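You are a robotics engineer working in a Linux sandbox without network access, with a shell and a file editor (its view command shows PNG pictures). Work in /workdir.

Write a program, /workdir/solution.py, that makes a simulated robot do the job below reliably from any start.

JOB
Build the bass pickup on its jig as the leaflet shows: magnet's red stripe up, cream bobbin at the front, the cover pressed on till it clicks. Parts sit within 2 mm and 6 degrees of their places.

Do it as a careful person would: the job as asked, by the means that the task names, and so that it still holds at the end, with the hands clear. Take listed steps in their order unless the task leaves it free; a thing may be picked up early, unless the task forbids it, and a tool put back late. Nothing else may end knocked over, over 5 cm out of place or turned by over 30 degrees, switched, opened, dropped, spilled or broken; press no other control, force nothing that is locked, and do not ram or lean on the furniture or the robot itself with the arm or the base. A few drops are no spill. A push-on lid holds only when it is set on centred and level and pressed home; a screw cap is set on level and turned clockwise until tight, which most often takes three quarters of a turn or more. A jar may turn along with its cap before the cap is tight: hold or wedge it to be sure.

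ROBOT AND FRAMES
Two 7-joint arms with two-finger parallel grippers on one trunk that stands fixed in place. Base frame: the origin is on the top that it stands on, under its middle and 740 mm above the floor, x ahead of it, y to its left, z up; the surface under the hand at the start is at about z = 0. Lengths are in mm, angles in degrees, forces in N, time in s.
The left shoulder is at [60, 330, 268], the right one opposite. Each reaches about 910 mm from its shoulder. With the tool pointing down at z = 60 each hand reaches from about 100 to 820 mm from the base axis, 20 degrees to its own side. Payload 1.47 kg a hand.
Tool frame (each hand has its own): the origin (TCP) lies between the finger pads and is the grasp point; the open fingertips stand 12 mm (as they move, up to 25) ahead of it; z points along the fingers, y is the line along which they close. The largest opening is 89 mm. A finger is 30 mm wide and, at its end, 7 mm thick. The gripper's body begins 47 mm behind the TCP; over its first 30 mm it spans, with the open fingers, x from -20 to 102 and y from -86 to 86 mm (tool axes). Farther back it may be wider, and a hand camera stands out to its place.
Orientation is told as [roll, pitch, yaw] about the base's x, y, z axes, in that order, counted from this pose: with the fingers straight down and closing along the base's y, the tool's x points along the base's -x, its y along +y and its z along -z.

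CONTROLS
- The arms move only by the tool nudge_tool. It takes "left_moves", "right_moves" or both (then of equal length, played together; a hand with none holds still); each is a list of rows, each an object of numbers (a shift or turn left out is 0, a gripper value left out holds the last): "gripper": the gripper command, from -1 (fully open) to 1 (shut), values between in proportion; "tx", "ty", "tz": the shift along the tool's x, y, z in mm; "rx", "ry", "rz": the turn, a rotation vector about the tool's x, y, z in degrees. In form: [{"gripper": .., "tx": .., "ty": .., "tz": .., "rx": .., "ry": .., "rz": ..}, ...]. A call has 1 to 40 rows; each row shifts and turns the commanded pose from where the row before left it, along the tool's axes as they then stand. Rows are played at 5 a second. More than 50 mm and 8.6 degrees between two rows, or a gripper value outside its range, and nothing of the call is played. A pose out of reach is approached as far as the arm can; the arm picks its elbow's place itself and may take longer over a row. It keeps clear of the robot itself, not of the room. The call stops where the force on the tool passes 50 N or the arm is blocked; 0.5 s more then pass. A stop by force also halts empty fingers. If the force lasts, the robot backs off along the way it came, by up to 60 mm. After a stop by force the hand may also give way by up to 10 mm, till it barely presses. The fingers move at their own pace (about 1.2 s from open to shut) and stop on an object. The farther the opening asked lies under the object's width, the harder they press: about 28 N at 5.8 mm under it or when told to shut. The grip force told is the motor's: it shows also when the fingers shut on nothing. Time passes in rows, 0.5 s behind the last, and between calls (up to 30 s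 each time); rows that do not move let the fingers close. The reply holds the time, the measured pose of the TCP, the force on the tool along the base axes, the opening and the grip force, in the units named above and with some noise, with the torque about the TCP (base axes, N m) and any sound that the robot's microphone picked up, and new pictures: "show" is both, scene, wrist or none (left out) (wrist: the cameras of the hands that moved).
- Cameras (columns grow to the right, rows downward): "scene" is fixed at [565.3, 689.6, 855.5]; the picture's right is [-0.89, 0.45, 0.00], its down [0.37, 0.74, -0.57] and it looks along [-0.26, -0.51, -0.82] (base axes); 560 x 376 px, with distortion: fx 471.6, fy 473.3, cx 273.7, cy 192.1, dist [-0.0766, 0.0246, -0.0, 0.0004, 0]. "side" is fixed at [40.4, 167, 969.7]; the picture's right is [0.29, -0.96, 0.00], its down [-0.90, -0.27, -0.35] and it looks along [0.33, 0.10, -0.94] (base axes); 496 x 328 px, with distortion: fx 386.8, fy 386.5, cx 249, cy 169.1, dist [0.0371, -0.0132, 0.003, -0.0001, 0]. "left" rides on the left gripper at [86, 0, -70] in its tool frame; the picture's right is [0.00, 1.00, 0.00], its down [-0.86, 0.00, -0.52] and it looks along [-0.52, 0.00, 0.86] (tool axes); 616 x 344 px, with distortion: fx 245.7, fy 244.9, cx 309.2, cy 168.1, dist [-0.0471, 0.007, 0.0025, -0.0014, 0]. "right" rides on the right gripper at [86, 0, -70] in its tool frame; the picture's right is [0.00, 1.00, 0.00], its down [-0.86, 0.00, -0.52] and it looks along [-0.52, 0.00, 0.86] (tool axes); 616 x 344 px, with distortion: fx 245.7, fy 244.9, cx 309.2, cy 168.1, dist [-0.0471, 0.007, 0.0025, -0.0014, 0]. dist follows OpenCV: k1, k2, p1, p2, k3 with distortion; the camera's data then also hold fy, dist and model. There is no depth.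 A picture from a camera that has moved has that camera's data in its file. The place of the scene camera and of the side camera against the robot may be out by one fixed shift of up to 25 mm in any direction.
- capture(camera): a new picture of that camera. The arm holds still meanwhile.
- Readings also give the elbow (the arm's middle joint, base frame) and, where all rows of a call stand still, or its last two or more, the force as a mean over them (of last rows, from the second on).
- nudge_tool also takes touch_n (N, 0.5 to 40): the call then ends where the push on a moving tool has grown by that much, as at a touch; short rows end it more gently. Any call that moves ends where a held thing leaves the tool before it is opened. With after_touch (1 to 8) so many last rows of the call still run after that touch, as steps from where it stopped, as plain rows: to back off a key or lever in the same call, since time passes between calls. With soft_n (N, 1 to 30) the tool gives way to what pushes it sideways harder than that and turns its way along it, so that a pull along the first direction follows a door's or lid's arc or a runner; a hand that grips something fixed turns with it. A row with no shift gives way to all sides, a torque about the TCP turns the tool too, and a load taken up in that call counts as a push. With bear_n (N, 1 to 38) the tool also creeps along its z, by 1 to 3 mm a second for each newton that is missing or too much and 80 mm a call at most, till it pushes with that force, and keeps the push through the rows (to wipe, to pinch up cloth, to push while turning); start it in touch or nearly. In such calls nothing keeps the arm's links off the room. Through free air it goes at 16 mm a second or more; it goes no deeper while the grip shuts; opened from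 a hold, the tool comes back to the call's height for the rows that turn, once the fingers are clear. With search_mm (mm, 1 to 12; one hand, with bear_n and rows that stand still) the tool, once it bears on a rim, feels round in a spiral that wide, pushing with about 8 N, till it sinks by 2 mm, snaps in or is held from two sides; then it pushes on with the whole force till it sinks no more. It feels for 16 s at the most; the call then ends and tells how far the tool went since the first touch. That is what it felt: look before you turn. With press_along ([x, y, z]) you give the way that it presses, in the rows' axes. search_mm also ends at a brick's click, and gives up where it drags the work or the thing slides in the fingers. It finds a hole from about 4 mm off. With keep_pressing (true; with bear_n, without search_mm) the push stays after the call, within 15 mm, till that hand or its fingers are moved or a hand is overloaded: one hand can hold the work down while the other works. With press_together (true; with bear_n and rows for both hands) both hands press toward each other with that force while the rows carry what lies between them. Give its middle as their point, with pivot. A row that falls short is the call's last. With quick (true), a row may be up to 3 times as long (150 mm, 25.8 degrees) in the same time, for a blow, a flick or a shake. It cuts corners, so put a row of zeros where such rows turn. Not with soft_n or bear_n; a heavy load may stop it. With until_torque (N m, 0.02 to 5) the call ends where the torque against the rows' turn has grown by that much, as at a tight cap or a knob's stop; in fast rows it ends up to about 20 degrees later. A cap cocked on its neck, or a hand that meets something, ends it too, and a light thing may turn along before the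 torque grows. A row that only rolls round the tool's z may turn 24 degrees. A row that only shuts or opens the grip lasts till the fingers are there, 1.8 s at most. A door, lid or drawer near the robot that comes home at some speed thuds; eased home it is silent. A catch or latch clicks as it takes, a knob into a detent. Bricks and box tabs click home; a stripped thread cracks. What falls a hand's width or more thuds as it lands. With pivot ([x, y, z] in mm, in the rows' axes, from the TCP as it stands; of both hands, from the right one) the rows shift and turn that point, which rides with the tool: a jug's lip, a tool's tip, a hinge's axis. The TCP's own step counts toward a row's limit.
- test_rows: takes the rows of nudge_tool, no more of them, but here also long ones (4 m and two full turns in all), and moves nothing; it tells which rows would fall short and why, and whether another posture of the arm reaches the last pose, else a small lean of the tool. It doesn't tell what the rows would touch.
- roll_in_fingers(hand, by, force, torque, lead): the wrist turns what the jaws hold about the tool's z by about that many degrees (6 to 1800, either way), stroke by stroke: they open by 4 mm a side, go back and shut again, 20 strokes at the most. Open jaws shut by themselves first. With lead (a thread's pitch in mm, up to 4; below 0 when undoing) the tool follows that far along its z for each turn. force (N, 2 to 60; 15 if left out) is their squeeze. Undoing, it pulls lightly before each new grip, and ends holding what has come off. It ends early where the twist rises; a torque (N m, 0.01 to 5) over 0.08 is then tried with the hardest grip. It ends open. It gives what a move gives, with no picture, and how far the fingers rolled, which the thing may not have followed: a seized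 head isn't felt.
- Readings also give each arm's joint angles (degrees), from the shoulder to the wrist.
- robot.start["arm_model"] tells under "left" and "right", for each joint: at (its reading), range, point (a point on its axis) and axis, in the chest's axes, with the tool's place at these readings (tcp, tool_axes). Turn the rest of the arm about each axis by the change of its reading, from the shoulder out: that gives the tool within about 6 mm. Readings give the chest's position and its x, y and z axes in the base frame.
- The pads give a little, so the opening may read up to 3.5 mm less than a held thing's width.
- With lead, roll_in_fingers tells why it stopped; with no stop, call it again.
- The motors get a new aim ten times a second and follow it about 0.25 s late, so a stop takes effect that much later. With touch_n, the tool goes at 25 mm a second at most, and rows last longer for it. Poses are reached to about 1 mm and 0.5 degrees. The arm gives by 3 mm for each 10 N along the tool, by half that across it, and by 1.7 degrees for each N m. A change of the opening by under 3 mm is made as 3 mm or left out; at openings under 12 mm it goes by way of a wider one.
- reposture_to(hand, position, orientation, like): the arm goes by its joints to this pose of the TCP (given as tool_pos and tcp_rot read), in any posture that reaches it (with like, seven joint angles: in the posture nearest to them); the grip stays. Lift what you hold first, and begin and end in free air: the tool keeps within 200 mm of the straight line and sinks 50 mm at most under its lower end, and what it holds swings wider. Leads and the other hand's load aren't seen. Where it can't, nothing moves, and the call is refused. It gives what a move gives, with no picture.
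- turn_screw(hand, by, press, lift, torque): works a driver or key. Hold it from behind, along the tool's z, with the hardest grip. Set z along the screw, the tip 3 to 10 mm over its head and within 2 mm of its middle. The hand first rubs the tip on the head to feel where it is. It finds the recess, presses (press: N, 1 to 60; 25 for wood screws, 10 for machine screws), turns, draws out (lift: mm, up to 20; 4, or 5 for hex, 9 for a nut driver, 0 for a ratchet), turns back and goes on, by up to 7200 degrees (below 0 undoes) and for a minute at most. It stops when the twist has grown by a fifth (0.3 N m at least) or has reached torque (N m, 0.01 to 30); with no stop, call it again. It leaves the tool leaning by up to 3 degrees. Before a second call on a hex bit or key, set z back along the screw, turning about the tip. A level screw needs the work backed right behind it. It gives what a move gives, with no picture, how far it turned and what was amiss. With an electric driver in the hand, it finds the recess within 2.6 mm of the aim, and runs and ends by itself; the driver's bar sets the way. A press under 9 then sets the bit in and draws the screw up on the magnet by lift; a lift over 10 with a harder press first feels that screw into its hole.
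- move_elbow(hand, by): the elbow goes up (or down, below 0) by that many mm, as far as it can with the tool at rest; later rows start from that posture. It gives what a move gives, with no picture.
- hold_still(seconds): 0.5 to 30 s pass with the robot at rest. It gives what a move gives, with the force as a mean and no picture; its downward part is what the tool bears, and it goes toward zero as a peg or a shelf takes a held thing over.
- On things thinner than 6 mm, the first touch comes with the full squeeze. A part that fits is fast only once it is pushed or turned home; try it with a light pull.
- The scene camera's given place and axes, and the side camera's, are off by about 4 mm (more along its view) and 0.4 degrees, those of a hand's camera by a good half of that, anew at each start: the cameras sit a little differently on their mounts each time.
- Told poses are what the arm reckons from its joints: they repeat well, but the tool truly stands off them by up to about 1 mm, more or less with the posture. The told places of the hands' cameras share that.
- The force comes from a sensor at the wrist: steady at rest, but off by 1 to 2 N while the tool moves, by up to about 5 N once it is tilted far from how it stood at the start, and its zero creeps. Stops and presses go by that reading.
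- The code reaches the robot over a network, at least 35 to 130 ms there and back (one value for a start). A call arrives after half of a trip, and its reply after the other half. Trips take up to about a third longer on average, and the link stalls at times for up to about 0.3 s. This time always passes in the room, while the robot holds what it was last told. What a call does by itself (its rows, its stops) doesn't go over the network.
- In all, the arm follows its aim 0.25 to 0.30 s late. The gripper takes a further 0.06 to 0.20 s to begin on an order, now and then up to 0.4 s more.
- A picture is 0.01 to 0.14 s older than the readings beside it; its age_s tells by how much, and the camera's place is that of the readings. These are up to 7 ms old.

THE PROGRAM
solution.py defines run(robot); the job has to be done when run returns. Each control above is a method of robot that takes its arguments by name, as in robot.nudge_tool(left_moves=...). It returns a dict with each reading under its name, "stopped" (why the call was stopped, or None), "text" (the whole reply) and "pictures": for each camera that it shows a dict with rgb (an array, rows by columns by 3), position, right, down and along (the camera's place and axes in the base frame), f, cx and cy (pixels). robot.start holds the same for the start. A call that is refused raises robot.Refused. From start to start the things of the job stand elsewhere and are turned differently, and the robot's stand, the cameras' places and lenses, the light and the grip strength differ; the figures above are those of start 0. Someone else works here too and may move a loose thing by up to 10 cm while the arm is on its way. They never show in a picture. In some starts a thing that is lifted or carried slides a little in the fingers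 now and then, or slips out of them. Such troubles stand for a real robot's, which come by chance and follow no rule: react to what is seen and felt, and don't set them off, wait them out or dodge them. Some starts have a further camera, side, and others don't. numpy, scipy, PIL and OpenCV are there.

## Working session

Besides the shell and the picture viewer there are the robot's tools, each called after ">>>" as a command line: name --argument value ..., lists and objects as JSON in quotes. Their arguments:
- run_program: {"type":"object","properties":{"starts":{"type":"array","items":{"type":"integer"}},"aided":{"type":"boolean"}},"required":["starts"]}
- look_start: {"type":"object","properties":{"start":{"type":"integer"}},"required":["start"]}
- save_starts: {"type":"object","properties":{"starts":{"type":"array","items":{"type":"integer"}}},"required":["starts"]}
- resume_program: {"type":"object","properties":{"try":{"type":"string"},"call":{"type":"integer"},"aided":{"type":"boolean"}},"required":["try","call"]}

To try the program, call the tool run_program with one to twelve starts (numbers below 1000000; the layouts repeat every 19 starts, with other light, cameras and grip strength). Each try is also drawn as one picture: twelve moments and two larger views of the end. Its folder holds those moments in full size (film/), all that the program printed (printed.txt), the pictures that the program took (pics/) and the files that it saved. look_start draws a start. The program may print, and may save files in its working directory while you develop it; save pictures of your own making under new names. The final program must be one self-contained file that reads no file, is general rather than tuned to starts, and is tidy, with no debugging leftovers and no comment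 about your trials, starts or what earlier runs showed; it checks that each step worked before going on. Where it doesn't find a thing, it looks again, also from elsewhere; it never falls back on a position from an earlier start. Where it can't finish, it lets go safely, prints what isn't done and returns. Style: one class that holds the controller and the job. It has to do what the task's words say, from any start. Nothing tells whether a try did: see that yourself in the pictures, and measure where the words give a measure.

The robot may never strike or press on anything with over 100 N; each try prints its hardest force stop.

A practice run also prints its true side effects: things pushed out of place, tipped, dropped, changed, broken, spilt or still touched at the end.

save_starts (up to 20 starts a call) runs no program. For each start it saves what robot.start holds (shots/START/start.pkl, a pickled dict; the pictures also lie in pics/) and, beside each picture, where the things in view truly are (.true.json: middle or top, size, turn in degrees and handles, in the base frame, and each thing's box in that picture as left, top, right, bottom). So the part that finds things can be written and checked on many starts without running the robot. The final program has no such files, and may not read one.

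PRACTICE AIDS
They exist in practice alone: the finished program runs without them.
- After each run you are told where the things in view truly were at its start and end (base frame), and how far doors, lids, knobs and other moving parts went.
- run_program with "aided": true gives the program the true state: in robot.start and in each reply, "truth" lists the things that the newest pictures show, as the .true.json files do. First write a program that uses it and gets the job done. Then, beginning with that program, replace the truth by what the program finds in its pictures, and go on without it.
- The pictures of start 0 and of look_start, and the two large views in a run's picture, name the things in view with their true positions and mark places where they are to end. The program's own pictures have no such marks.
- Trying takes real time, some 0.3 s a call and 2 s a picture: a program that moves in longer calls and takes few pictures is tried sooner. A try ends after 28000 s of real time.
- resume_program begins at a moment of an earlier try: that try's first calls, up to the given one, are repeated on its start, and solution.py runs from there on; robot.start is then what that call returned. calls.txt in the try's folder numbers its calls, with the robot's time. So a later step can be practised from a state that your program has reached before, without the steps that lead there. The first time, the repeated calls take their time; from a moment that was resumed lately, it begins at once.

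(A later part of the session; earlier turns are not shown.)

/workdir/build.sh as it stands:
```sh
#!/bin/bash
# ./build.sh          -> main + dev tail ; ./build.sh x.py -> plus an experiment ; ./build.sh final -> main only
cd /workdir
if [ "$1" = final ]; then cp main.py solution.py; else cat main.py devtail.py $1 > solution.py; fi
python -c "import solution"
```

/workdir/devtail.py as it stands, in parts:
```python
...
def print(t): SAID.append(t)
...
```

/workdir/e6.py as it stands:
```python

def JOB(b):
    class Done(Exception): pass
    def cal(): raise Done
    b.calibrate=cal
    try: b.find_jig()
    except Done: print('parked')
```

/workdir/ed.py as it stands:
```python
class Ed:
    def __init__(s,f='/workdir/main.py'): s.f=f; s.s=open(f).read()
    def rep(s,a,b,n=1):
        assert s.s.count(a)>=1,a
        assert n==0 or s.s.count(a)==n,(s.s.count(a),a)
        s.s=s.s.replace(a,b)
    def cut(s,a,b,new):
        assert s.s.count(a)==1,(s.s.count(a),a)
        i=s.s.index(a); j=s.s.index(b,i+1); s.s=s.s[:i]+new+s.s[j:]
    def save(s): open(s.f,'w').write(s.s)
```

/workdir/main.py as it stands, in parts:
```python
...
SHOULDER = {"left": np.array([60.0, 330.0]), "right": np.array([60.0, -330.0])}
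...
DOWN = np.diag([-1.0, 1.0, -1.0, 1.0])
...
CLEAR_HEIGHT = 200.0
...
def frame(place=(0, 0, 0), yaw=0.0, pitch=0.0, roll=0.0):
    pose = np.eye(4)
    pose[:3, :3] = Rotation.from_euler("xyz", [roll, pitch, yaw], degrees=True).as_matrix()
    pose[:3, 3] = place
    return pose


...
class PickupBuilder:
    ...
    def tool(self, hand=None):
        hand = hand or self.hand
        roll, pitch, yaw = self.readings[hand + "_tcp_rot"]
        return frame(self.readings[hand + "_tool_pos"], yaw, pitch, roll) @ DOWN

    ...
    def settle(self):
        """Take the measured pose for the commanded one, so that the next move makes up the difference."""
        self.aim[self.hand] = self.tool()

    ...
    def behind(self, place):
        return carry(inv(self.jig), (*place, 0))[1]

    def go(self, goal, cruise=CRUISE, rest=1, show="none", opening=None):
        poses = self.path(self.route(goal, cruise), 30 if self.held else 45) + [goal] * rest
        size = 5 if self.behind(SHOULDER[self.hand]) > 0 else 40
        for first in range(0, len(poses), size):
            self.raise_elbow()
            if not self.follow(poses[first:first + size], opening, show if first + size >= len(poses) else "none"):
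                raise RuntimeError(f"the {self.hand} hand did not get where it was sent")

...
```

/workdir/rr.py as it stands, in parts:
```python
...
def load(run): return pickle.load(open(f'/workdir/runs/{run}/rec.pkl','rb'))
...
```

```bash
cd /workdir && cut -c1-200 runs/024_start53/trace.txt; python - <<'E'
from rr import *
for run,h in (('024_start53','right'),('024_start94','left'),('024_start34','right')):
    L=load(run); print(run)
    for n,(m,k,r) in enumerate(L):
        if isinstance(r,dict) and (m!='nudge_tool' or h+'_moves' in k): print(' ',n,m,r[h+'_tool_pos'],round(r[h+'_tcp_rot'][2]),r[h+'_elbow'],np.round(r[h+'_joint angles']).astype(int).tolist(),r.get('stopped'))
        elif not isinstance(r,dict): print(' ',n,m,r)
E
```

```text
find_jig() #0 t0 r0
 search([v0 v0 v1 v2 v3 v4..8]) -> [<jig [342.0,-8.0,0.0,0.0,0.0,0.0] s=0.82> <jig [422.0,-40.0,0.0,0.0,0.0,132.0] s=0.28>]
 search([v0 v0 v1 v2 v3 v4..8]) -> [<leaflet [326.0,-216.0,0.0,0.0,0.0,-176.0] s=0.84> <leaflet [110.0,-256.0,0.0,0.0,0.0,-164.0] s=0.61>]
 park() #6 t22 r43
  elbow#8 right [4.9, -98.0, 447.1] -> [-13.0, -284.0, 553.0] J[-16, -25, 28, 132, 12, 71, 96] None
  play#15 [] [334.4,-229.1,291.0,0.4,-0.9,-160.8] F[0.6,-0.4,0.1] op88.8 gf0 the arm was blocked (forearm on something ou 
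  !! the right arm could not be parked #16 t39 r73
 search([v0 v0 v1 v2 v3 v4..8]) -> [<leaflet [326.0,-216.0,0.0,0.0,0.0,-176.0] s=0.84> <leaflet [110.0,-256.0,0.0,0.0,0.0,-164.0] s=0.61>]
 search([v0 v0 v1 v2 v3 v4..8]) -> [<leaflet [362.0,-212.0,0.0,0.0,0.0,-176.0] s=0.86> <leaflet [650.0,-332.0,0.0,0.0,0.0,124.0] s=0.44>]
 search([v0 v0 v1 v2 v3 v4..8]) -> [<leaflet [350.0,-212.0,0.0,0.0,0.0,-176.0] s=0.85> <leaflet [142.0,-244.0,0.0,0.0,0.0,-168.0] s=0.63>]
 search([v6]) -> [<jig [338.0,-16.0,0.0,0.0,0.0,0.0] s=0.82> <jig [210.0,-268.0,0.0,0.0,0.0,6.0] s=0.39>]
 search([v6]) -> [<leaflet [346.0,-224.0,0.0,0.0,0.0,-176.0] s=0.81> <leaflet [530.0,304.0,0.0,0.0,0.0,-12.0] s=0.70>]
 park() #16 t39 r76
Looking for the jig again: the right arm could not be parked
parked
024_start53
  0 start [407.1, -220.2, 267.9] 0 [7.9, -365.0, 558.9] [27, -22, -8, 132, -3, 70, -160] None
  4 nudge_tool [407.3, -220.2, 268.3] -90 [-0.1, -339.9, 559.1] [13, -22, 4, 132, 2, 70, -74] None
  5 nudge_tool [407.3, -220.4, 267.8] -180 [-6.9, -314.8, 557.9] [-1, -23, 16, 132, 7, 70, 11] None
  6 nudge_tool [407.1, -220.2, 267.9] 90 [-13.9, -278.1, 552.0] [-18, -26, 30, 132, 14, 72, 95] None
  7 reposture_to [407.1, -220.0, 267.9] 90 [4.9, -98.0, 447.1] [-66, -58, 57, 128, 46, 92, 65] None
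  8 move_elbow [407.2, -220.6, 268.0] 90 [-13.0, -284.0, 553.0] [-16, -25, 28, 132, 12, 71, 96] None
  9 nudge_tool [377.4, -94.9, 294.6] 98 [-4.9, -285.0, 555.0] [-10, -22, 39, 122, 14, 75, 106] None
  10 nudge_tool [361.9, -97.7, 294.5] 138 [-12.2, -299.8, 555.0] [-1, -23, 33, 124, 12, 76, 69] None
  11 nudge_tool [346.7, -99.2, 294.9] 177 [-20.2, -317.1, 555.0] [7, -24, 26, 127, 11, 76, 32] None
  12 nudge_tool [338.9, -180.9, 294.8] -159 [-56.9, -339.1, 541.9] [10, -33, 14, 135, 8, 78, -1] None
  13 nudge_tool [339.3, -220.8, 295.0] -159 [-68.9, -340.9, 535.9] [9, -36, 10, 137, 6, 79, -6] None
  14 reposture_to [339.6, -221.2, 295.5] -159 [-56.8, -376.1, 538.1] [22, -35, 0, 137, 0, 78, 0] None
  15 nudge_tool [334.4, -229.1, 291.0] -161 [-67.0, -365.1, 534.9] [17, -36, 3, 138, 1, 79, -1] stopped in row 2 (right hand): the arm was blocked (forearm on something outside); the commanded pose is now the measured one
  16 nudge_tool [351.2, -203.4, 291.2] -161 [-43.2, -356.7, 546.0] [17, -31, 5, 135, 2, 77, 2] None
  17 reposture_to [351.0, -203.7, 291.2] -161 [-40.0, -366.0, 545.9] [21, -31, 2, 135, 1, 77, 3] None
  18 nudge_tool [373.7, -104.3, 294.5] -159 [19.9, -336.9, 563.0] [24, -18, 10, 124, 3, 75, 12] None
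  19 nudge_tool [427.2, -170.5, 295.1] -156 [34.0, -335.9, 565.1] [19, -15, 4, 122, 1, 74, -1] None
  20 reposture_to [427.2, -170.6, 295.0] -156 [28.9, -322.8, 564.0] [8, -16, 13, 122, 4, 74, -3] None
  21 nudge_tool [459.8, -341.0, 295.2] 178 [34.1, -328.2, 565.0] [-3, -15, 1, 122, 1, 74, 0] None
024_start94
  0 start [481.2, 266.2, 246.1] 0 [71.8, 360.9, 564.2] [46, -11, -35, 124, -7, 66, -166] None
  1 nudge_tool [481.2, 266.3, 246.1] 90 [69.9, 351.0, 565.2] [36, -10, -26, 124, -5, 66, -78] None
  2 nudge_tool [481.2, 266.3, 246.0] 180 [69.2, 342.9, 564.8] [27, -9, -17, 124, -3, 65, 11] None
  3 nudge_tool [481.3, 266.5, 245.7] -90 [67.1, 337.0, 566.0] [19, -9, -10, 124, -2, 65, 100] None
  7 reposture_to [481.8, 266.1, 245.2] -90 [78.0, 129.0, 486.9] [-81, -45, 70, 120, 42, 81, 64] None
  8 move_elbow [481.1, 266.6, 245.4] -90 [62.0, 287.0, 563.2] [-37, -12, 42, 124, 9, 66, 91] None
  9 nudge_tool [442.9, 165.4, 295.6] -90 [28.0, 266.2, 556.9] [-31, -19, 47, 118, 14, 75, 101] None
  10 nudge_tool [425.7, 132.1, 295.3] -120 [23.0, 273.9, 558.0] [-23, -18, 45, 119, 13, 75, 77] None
  11 nudge_tool [418.7, 132.9, 295.2] -159 [19.0, 285.1, 560.1] [-15, -18, 38, 120, 11, 74, 40] None
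  12 nudge_tool [413.0, 133.5, 294.9] 163 [17.1, 295.0, 561.1] [-8, -18, 32, 121, 10, 74, 3] None
  13 nudge_tool [423.0, 163.2, 295.1] 155 [16.0, 295.0, 560.1] [-10, -18, 30, 122, 10, 74, -9] None
  14 reposture_to [422.9, 162.9, 294.5] 155 [26.0, 321.1, 564.0] [8, -16, 15, 122, 4, 73, -4] None
  15 nudge_tool [459.2, 350.4, 295.8] -177 [34.2, 326.1, 564.9] [-5, -15, 2, 122, 1, 74, -1] None
024_start34
  0 start [435.6, -155.0, 259.0] 0 [60.9, -349.1, 565.0] [42, -12, -16, 124, -4, 68, -152] None
  4 nudge_tool [435.6, -155.0, 258.9] -90 [56.0, -340.0, 566.0] [33, -12, -7, 124, -2, 68, -64] None
  5 nudge_tool [435.8, -155.2, 258.6] -180 [53.0, -332.2, 566.1] [24, -12, 1, 124, 0, 68, 25] None
  6 nudge_tool [435.7, -155.1, 258.9] 90 [48.9, -324.0, 564.9] [15, -12, 10, 124, 2, 67, 113] None
  7 reposture_to [436.0, -154.9, 258.0] 90 [16.0, -101.1, 454.0] [-67, -55, 66, 120, 49, 90, 74] None
  8 move_elbow [435.3, -155.7, 258.3] 90 [30.1, -278.1, 560.0] [-23, -17, 43, 124, 12, 68, 104] None
  9 nudge_tool [411.0, -95.0, 296.1] 106 [26.1, -280.1, 560.3] [-17, -16, 45, 117, 12, 75, 98] None
  10 nudge_tool [407.0, -95.3, 295.9] 143 [26.0, -288.8, 561.0] [-11, -16, 40, 118, 10, 74, 62] None
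  11 nudge_tool [403.4, -95.5, 295.4] -179 [28.9, -297.1, 562.1] [-5, -15, 35, 118, 9, 74, 26] None
  12 nudge_tool [426.3, -171.4, 296.4] -157 [22.0, -305.1, 562.0] [-5, -17, 24, 121, 7, 74, -6] None
  13 nudge_tool [426.3, -170.7, 296.1] -157 [22.0, -305.1, 562.0] [-5, -17, 25, 121, 7, 74, -6] None
  14 reposture_to [426.3, -170.5, 296.1] -157 [28.1, -321.1, 564.0] [8, -16, 14, 121, 4, 74, -3] None
  15 nudge_tool [459.2, -341.9, 294.9] 178 [33.8, -326.1, 565.1] [-4, -15, 2, 122, 1, 74, -1] None
```

```bash
cd /workdir && cat > e5.py <<'E'
from ed import Ed
e=Ed()
e.cut('''    def take_posture(self, swivel=0.0):''','''    def behind(self, place):''','''    def joints(self):
        return np.array(self.readings[self.hand + "_joint angles"], float)

    def take_posture(self, joints):
        """Bring the joints near these angles, with the tool staying where it is."""
        try:
            self.readings.update(self.robot.reposture_to(
                hand=self.hand, position=self.readings[self.hand + "_tool_pos"],
                orientation=self.readings[self.hand + "_tcp_rot"], like=[float(angle) for angle in joints]))
        except self.robot.Refused as refusal:
            print(f"The arm keeps its posture: {refusal}")
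        self.settle()

    def untwist_arm(self):
        """High over the jig, undo a twisted upper arm or a flipped wrist, which would limit the hand's turns."""
        _, _, upper_arm, _, forearm, wrist, _ = self.joints()
        if abs(upper_arm) >= 80 or abs(forearm) >= 110 or wrist <= 0:
            azimuth = self.azimuth(self.jig)
            self.go(frame((*self.jig[:2, 3], 210), azimuth - 180) @ DOWN)
            self.take_posture([azimuth if self.hand == "right" else -azimuth, 0, 0, 120, 0, 65, 0])

    def by_the_wall(self):
        return self.behind(SHOULDER[self.hand]) > 250

    def keep_off_the_wall(self):
        """Swivel the elbow of an arm that stands by the wall toward the robot's middle."""
        _, lean, upper_arm, *_ = self.joints()
        if self.by_the_wall() and lean < 0 and upper_arm < 15 and self.tool()[2, 3] > CLEAR_HEIGHT:
            self.take_posture(self.joints() + (25 - upper_arm) * np.array([-1, 0, 1, 0, 0, 0, 0]))

''')
e.rep('''NEAR_THE_WALL = 250.0
''','')
e.rep('''        for radius in (230, 320, 400):
''','''        for radius in (400,) if self.by_the_wall() else (230, 320, 400):
''')
e.rep('''self.readings[self.hand + "_joint angles"][6] * (1''','''self.joints()[6] * (1''')
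e.save()
E
python e5.py && ./build.sh e6.py
```

```text
(no output)
```

>>> run_program --starts '[94,18,65,53,91]'

```text
start 94: the program ran to its end; ended at 35 s after 14 calls; force stops 0; side effects: none; picture: runs/025_start94/film.png
truly, at the start (base frame, mm): brass baseplate middle [64.0, -104.0, 9.0], turned -4.0 degrees; bar magnet middle [398.0, 140.0, 3.0], turned -70.0 degrees; cream bobbin middle [221.0, 181.0, 7.0], turned 7.0 degrees; black bobbin middle [171.0, 53.0, 7.0], turned 6.0 degrees; pole piece middle [362.0, -245.0, 13.0], turned -170.0 degrees; pole piece middle [257.0, 78.0, 13.0], turned -160.0 degrees; pole piece middle [496.0, -211.0, 13.0], turned -115.0 degrees; pole piece middle [351.0, 73.0, 13.0], turned -163.0 degrees; pole piece middle [419.0, 44.0, 13.0], turned 120.0 degrees; pole piece middle [310.0, 217.0, 13.0], turned 7.0 degrees; pole piece middle [340.0, -77.0, 13.0], turned 68.0 degrees; pole piece middle [431.0, 30.0, 5.0], turned 33.0 degrees; pickup cover middle [491.0, 179.0, 11.0], turned 173.0 degrees; leaflet middle [384.0, 349.0, 133.0], turned 0.0 degrees; pole rack middle [500.0, -30.0, 7.0], turned 0.0 degrees; magnet rest middle [310.0, 110.0, 5.0], turned 0.0 degrees
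truly, at the end (base frame, mm): brass baseplate middle [64.0, -104.0, 9.0], turned -4.0 degrees; bar magnet middle [398.0, 140.0, 3.0], turned -70.0 degrees; cream bobbin middle [221.0, 181.0, 7.0], turned 7.0 degrees; black bobbin middle [171.0, 53.0, 7.0], turned 6.0 degrees; pole piece middle [362.0, -245.0, 13.0], turned -170.0 degrees; pole piece middle [257.0, 78.0, 13.0], turned -160.0 degrees; pole piece middle [496.0, -211.0, 13.0], turned -115.0 degrees; pole piece middle [351.0, 73.0, 13.0], turned -163.0 degrees; pole piece middle [419.0, 44.0, 13.0], turned 120.0 degrees; pole piece middle [310.0, 217.0, 13.0], turned 7.0 degrees; pole piece middle [340.0, -77.0, 13.0], turned 68.0 degrees; pole piece middle [431.0, 30.0, 5.0], turned 33.0 degrees; pickup cover middle [491.0, 179.0, 11.0], turned 173.0 degrees; leaflet middle [384.0, 349.0, 133.0], turned 0.0 degrees; pole rack middle [500.0, -30.0, 7.0], turned 0.0 degrees; magnet rest middle [310.0, 110.0, 5.0], turned 0.0 degrees
0 setbacks; parked

start 18: the program ran to its end; ended at 33 s after 13 calls; force stops 0; side effects: none; picture: runs/025_start18/film.png
truly, at the start (base frame, mm): brass baseplate middle [64.0, -104.0, 9.0], turned -4.0 degrees; bar magnet middle [398.0, 140.0, 3.0], turned -70.0 degrees; cream bobbin middle [221.0, 181.0, 7.0], turned 7.0 degrees; black bobbin middle [171.0, 53.0, 7.0], turned 6.0 degrees; pole piece middle [362.0, -244.0, 13.0], turned -170.0 degrees; pole piece middle [257.0, 78.0, 13.0], turned -160.0 degrees; pole piece middle [496.0, -211.0, 13.0], turned -115.0 degrees; pole piece middle [351.0, 74.0, 13.0], turned -163.0 degrees; pole piece middle [419.0, 45.0, 13.0], turned 120.0 degrees; pole piece middle [310.0, 217.0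, 13.0], turned 7.0 degrees; pole piece middle [340.0, -76.0, 13.0], turned 68.0 degrees; pole piece middle [431.0, 30.0, 5.0], turned 33.0 degrees; pickup cover middle [491.0, 179.0, 11.0], turned 173.0 degrees; leaflet middle [383.0, 349.0, 133.0], turned 0.0 degrees; magnet rest middle [310.0, 110.0, 5.0], turned 0.0 degrees; pole rack middle [500.0, -30.0, 7.0], turned 0.0 degrees
truly, at the end (base frame, mm): brass baseplate middle [64.0, -104.0, 9.0], turned -4.0 degrees; bar magnet middle [398.0, 140.0, 3.0], turned -70.0 degrees; cream bobbin middle [221.0, 181.0, 7.0], turned 7.0 degrees; black bobbin middle [171.0, 53.0, 7.0], turned 6.0 degrees; pole piece middle [362.0, -244.0, 13.0], turned -170.0 degrees; pole piece middle [257.0, 78.0, 13.0], turned -160.0 degrees; pole piece middle [496.0, -211.0, 13.0], turned -115.0 degrees; pole piece middle [351.0, 74.0, 13.0], turned -163.0 degrees; pole piece middle [419.0, 45.0, 13.0], turned 120.0 degrees; pole piece middle [310.0, 217.0, 13.0], turned 7.0 degrees; pole piece middle [340.0, -76.0, 13.0], turned 68.0 degrees; pole piece middle [431.0, 30.0, 5.0], turned 33.0 degrees; pickup cover middle [491.0, 179.0, 11.0], turned 173.0 degrees; leaflet middle [383.0, 349.0, 133.0], turned 0.0 degrees; pole rack middle [500.0, -30.0, 7.0], turned 0.0 degrees; magnet rest middle [310.0, 110.0, 5.0], turned 0.0 degrees
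0 setbacks; parked

start 65: the program ran to its end; ended at 36 s after 14 calls; force stops 0; side effects: none; picture: runs/025_start65/film.png
truly, at the start (base frame, mm): brass baseplate middle [268.0, 131.0, 16.0], turned -1.0 degrees; bar magnet middle [358.0, 101.0, 9.0], turned 128.0 degrees; cream bobbin middle [133.0, 155.0, 7.0], turned 31.0 degrees; black bobbin middle [143.0, 40.0, 7.0], turned -18.0 degrees; pole piece middle [514.0, 29.0, 13.0], turned -150.0 degrees; pole piece middle [242.0, 229.0, 13.0], turned -98.0 degrees; pole piece middle [625.0, 131.0, 13.0], turned -106.0 degrees; pole piece middle [603.0, -96.0, 13.0], turned -75.0 degrees; pole piece middle [260.0, -104.0, 13.0], turned 42.0 degrees; pole piece middle [387.0, -114.0, 13.0], turned 68.0 degrees; pole piece middle [589.0, 11.0, 13.0], turned 34.0 degrees; pole piece middle [350.0, -143.0, 13.0], turned 168.0 degrees; pickup cover middle [470.0, 156.0, 11.0], turned -18.0 degrees; leaflet middle [396.0, 367.0, 133.0], turned 0.0 degrees; magnet rest middle [319.0, 129.0, 5.0], turned 1.0 degrees; pole rack middle [500.0, -30.0, 7.0], turned 0.0 degrees
truly, at the end (base frame, mm): brass baseplate middle [268.0, 131.0, 16.0], turned -1.0 degrees; bar magnet middle [358.0, 101.0, 9.0], turned 128.0 degrees; cream bobbin middle [133.0, 155.0, 7.0], turned 31.0 degrees; black bobbin middle [143.0, 40.0, 7.0], turned -18.0 degrees; pole piece middle [514.0, 29.0, 13.0], turned -150.0 degrees; pole piece middle [242.0, 229.0, 13.0], turned -98.0 degrees; pole piece middle [625.0, 131.0, 13.0], turned -106.0 degrees; pole piece middle [603.0, -96.0, 13.0], turned -75.0 degrees; pole piece middle [260.0, -104.0, 13.0], turned 42.0 degrees; pole piece middle [387.0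, -114.0, 13.0], turned 68.0 degrees; pole piece middle [589.0, 11.0, 13.0], turned 34.0 degrees; pole piece middle [350.0, -143.0, 13.0], turned 168.0 degrees; pickup cover middle [470.0, 156.0, 11.0], turned -18.0 degrees; leaflet middle [396.0, 367.0, 133.0], turned 0.0 degrees; pole rack middle [500.0, -30.0, 7.0], turned 0.0 degrees; magnet rest middle [319.0, 129.0, 5.0], turned 1.0 degrees
0 setbacks; parked

start 53: the program ran to its end; ended at 33 s after 12 calls; force stops 0; side effects: none; picture: runs/025_start53/film.png
truly, at the start (base frame, mm): brass baseplate middle [560.0, -89.0, 9.0], turned 75.0 degrees; bar magnet middle [341.0, -108.0, 13.0], turned 152.0 degrees; cream bobbin middle [477.0, -156.0, 7.0], turned -161.0 degrees; black bobbin middle [477.0, -93.0, 7.0], turned -161.0 degrees; pole piece middle [145.0, -45.0, 13.0], turned 4.0 degrees; pole piece middle [167.0, 102.0, 13.0], turned -176.0 degrees; pole piece middle [326.0, 84.0, 13.0], turned 148.0 degrees; pole piece middle [205.0, -35.0, 13.0], turned -174.0 degrees; pole piece middle [281.0, 178.0, 13.0], turned -8.0 degrees; pole piece middle [425.0, 53.0, 13.0], turned -128.0 degrees; pole piece middle [244.0, 48.0, 13.0], turned -83.0 degrees; pickup cover middle [232.0, -118.0, 11.0], turned 148.0 degrees; leaflet middle [359.0, -310.0, 133.0], turned -175.0 degrees; magnet rest middle [340.0, -110.0, 5.0], turned 180.0 degrees; baseplate rest middle [535.0, 40.0, 6.0], turned 180.0 degrees; pole rack middle [150.0, 30.0, 7.0], turned 180.0 degrees
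truly, at the end (base frame, mm): brass baseplate middle [560.0, -89.0, 9.0], turned 75.0 degrees; bar magnet middle [341.0, -108.0, 13.0], turned 152.0 degrees; cream bobbin middle [477.0, -156.0, 7.0], turned -161.0 degrees; black bobbin middle [477.0, -93.0, 7.0], turned -161.0 degrees; pole piece middle [145.0, -45.0, 13.0], turned 4.0 degrees; pole piece middle [77.0, -57.0, 13.0], turned 26.0 degrees; pole piece middle [167.0, 102.0, 13.0], turned -176.0 degrees; pole piece middle [326.0, 84.0, 13.0], turned 148.0 degrees; pole piece middle [205.0, -35.0, 13.0], turned -174.0 degrees; pole piece middle [281.0, 178.0, 13.0], turned -8.0 degrees; pole piece middle [425.0, 53.0, 13.0], turned -128.0 degrees; pole piece middle [244.0, 48.0, 13.0], turned -83.0 degrees; pickup cover middle [232.0, -118.0, 11.0], turned 148.0 degrees; leaflet middle [359.0, -310.0, 133.0], turned -175.0 degrees; baseplate rest middle [535.0, 40.0, 6.0], turned 180.0 degrees; pole rack middle [150.0, 30.0, 7.0], turned 180.0 degrees
0 setbacks; parked

start 91: the program ran to its end; ended at 33 s after 13 calls; force stops 0; side effects: none; picture: runs/025_start91/film.png
truly, at the start (base frame, mm): brass baseplate middle [560.0, -89.0, 9.0], turned 75.0 degrees; bar magnet middle [341.0, -108.0, 13.0], turned 152.0 degrees; cream bobbin middle [477.0, -156.0, 7.0], turned -161.0 degrees; black bobbin middle [477.0, -93.0, 7.0], turned -161.0 degrees; pole piece middle [145.0, -45.0, 13.0], turned 4.0 degrees; pole piece middle [77.0, -57.0, 13.0], turned 26.0 degrees; pole piece middle [167.0, 102.0, 13.0], turned -176.0 degrees; pole piece middle [326.0, 84.0, 13.0], turned 148.0 degrees; pole piece middle [205.0, -35.0, 13.0], turned -174.0 degrees; pole piece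 middle [281.0, 178.0, 13.0], turned -8.0 degrees; pole piece middle [425.0, 53.0, 13.0], turned -128.0 degrees; pole piece middle [244.0, 48.0, 13.0], turned -83.0 degrees; pickup cover middle [232.0, -118.0, 11.0], turned 148.0 degrees; leaflet middle [359.0, -310.0, 133.0], turned -175.0 degrees; magnet rest middle [340.0, -110.0, 5.0], turned 180.0 degrees; baseplate rest middle [535.0, 40.0, 6.0], turned 180.0 degrees
truly, at the end (base frame, mm): brass baseplate middle [560.0, -89.0, 9.0], turned 75.0 degrees; bar magnet middle [341.0, -108.0, 13.0], turned 152.0 degrees; cream bobbin middle [477.0, -156.0, 7.0], turned -161.0 degrees; black bobbin middle [477.0, -93.0, 7.0], turned -161.0 degrees; pole piece middle [145.0, -45.0, 13.0], turned 4.0 degrees; pole piece middle [77.0, -57.0, 13.0], turned 26.0 degrees; pole piece middle [167.0, 102.0, 13.0], turned -176.0 degrees; pole piece middle [326.0, 84.0, 13.0], turned 148.0 degrees; pole piece middle [205.0, -35.0, 13.0], turned -174.0 degrees; pole piece middle [281.0, 178.0, 13.0], turned -8.0 degrees; pole piece middle [425.0, 53.0, 13.0], turned -128.0 degrees; pole piece middle [244.0, 48.0, 13.0], turned -83.0 degrees; pickup cover middle [232.0, -118.0, 11.0], turned 148.0 degrees; leaflet middle [359.0, -310.0, 133.0], turned -175.0 degrees; baseplate rest middle [535.0, 40.0, 6.0], turned 180.0 degrees; pole rack middle [150.0, 30.0, 7.0], turned 180.0 degrees
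0 setbacks; parked
```

```bash
cd /workdir && python - <<'E'
from rr import *
for run,h in (('025_start53','right'),('025_start91','right'),('025_start94','left'),('025_start18','left'),('025_start65','left')):
    L=load(run); print(run)
    for n,(m,k,r) in enumerate(L):
        if isinstance(r,dict) and (m!='nudge_tool' or h+'_moves' in k): print(' ',n,m[:5],np.round(r[h+'_tool_pos']).astype(int).tolist(),'elbow y',round(r[h+'_elbow'][1]),np.round(r[h+'_joint angles'][:3]).astype(int).tolist(),r.get('stopped') or '',end=';')
        elif not isinstance(r,dict): print(' ',n,m,r)
    print()
E
```

```text
025_start53
  0 start [407, -220, 268] elbow y -365 [27, -22, -8] ;  4 nudge [407, -220, 268] elbow y -340 [13, -22, 4] ;  5 nudge [407, -220, 268] elbow y -315 [-1, -23, 16] ;  6 nudge [407, -221, 268] elbow y -279 [-18, -26, 30] ;  7 nudge [381, -95, 295] elbow y -281 [-12, -22, 41] ;  8 nudge [389, -97, 295] elbow y -294 [-6, -18, 36] ;  9 nudge [398, -99, 295] elbow y -303 [0, -16, 31] ;  10 nudge [415, -134, 295] elbow y -310 [2, -16, 24] ;  11 nudge [426, -169, 295] elbow y -312 [0, -16, 20] ;  12 nudge [460, -339, 295] elbow y -317 [-11, -16, 8] ;
025_start91
  0 start [425, -182, 303] elbow y -368 [42, -17, -17] ;  4 nudge [425, -182, 303] elbow y -351 [29, -16, -6] ;  5 nudge [426, -182, 303] elbow y -337 [18, -16, 4] ;  6 nudge [425, -182, 302] elbow y -321 [6, -17, 14] ;  7 repos [425, -182, 302] elbow y -308 [-3, -18, 22] ;  8 nudge [399, -98, 301] elbow y -308 [4, -15, 27] ;  9 nudge [400, -96, 298] elbow y -313 [8, -14, 23] ;  10 nudge [401, -96, 296] elbow y -317 [12, -13, 20] ;  11 nudge [426, -171, 295] elbow y -325 [10, -16, 12] ;  12 repos [426, -171, 294] elbow y -311 [0, -16, 21] ;  13 nudge [460, -342, 295] elbow y -317 [-12, -16, 8] ;
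025_start94
  0 start [481, 266, 246] elbow y 361 [46, -11, -35] ;  1 nudge [481, 266, 246] elbow y 351 [36, -10, -26] ;  2 nudge [481, 266, 246] elbow y 343 [27, -9, -17] ;  3 nudge [481, 267, 246] elbow y 337 [19, -9, -10] ;  7 repos [481, 266, 246] elbow y 313 [-12, -10, 20] ;  8 nudge [442, 165, 295] elbow y 304 [-6, -14, 27] ;  9 nudge [426, 132, 295] elbow y 307 [-1, -14, 26] ;  10 nudge [419, 133, 295] elbow y 312 [4, -15, 22] ;  11 nudge [413, 133, 295] elbow y 319 [9, -15, 18] ;  12 nudge [423, 164, 295] elbow y 322 [8, -16, 14] ;  13 repos [423, 163, 295] elbow y 312 [1, -17, 21] ;  14 nudge [459, 351, 295] elbow y 318 [-12, -15, 8] ;
025_start18
  0 start [362, 150, 315] elbow y 361 [27, -25, 3] ;  1 nudge [362, 149, 315] elbow y 333 [11, -26, 16] ;  2 nudge [362, 150, 315] elbow y 291 [-7, -29, 30] ;  3 nudge [362, 150, 315] elbow y 225 [-29, -38, 44] ;  7 move_ [362, 150, 315] elbow y 297 [-5, -29, 28] ;  8 nudge [375, 140, 310] elbow y 309 [0, -24, 25] ;  9 nudge [393, 138, 303] elbow y 318 [6, -20, 20] ;  10 nudge [410, 136, 296] elbow y 322 [11, -16, 16] ;  11 nudge [424, 166, 295] elbow y 325 [10, -16, 12] ;  12 repos [424, 166, 295] elbow y 312 [1, -16, 20] ;  13 nudge [459, 353, 295] elbow y 315 [-14, -16, 9] ;
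025_start65
  0 start [464, 265, 245] elbow y 357 [33, -13, -22] ;  1 nudge [464, 265, 244] elbow y 346 [23, -12, -13] ;  2 nudge [464, 265, 245] elbow y 336 [13, -12, -4] ;  3 nudge [464, 265, 245] elbow y 327 [4, -12, 4] ;  7 repos [464, 265, 245] elbow y 312 [-10, -13, 18] ;  8 nudge [428, 159, 295] elbow y 301 [-7, -16, 28] ;  9 nudge [427, 159, 295] elbow y 308 [-2, -16, 24] ;  10 nudge [424, 158, 295] elbow y 314 [3, -16, 20] ;  11 nudge [422, 159, 295] elbow y 321 [8, -16, 15] ;  12 nudge [425, 165, 295] elbow y 321 [8, -16, 15] ;  13 repos [425, 165, 295] elbow y 308 [-2, -17, 23] ;  14 nudge [459, 353, 295] elbow y 315 [-14, -15, 9] ;
```

```bash
cd /workdir && cat build.sh && awk 'length>120' main.py | wc -l && wc -l main.py && ls
```

```text
#!/bin/bash
# ./build.sh          -> main + dev tail ; ./build.sh x.py -> plus an experiment ; ./build.sh final -> main only
cd /workdir
if [ "$1" = final ]; then cp main.py solution.py; else cat main.py devtail.py $1 > solution.py; fi
python -c "import solution"
0
1485 main.py
build.sh
chaos.py
chaos2.py
chaos3.py
col.py
core.py
devtail.py
dims.py
e1.py
e2.py
e3.py
e4.py
e5.py
e6.py
ed.py
exp_tail.py
jd.py
lay.py
lg.py
lib0.py
m1.py
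main.py
main_017.py
main_019.py
main_021.py
main_023.py
meas.py
mont.py
off.py
pics
rr.py
runs
seek.py
shots
slips.py
sm.py
solution.py
start0
stray.py
t1.py
t2.py
t3.py
view
```

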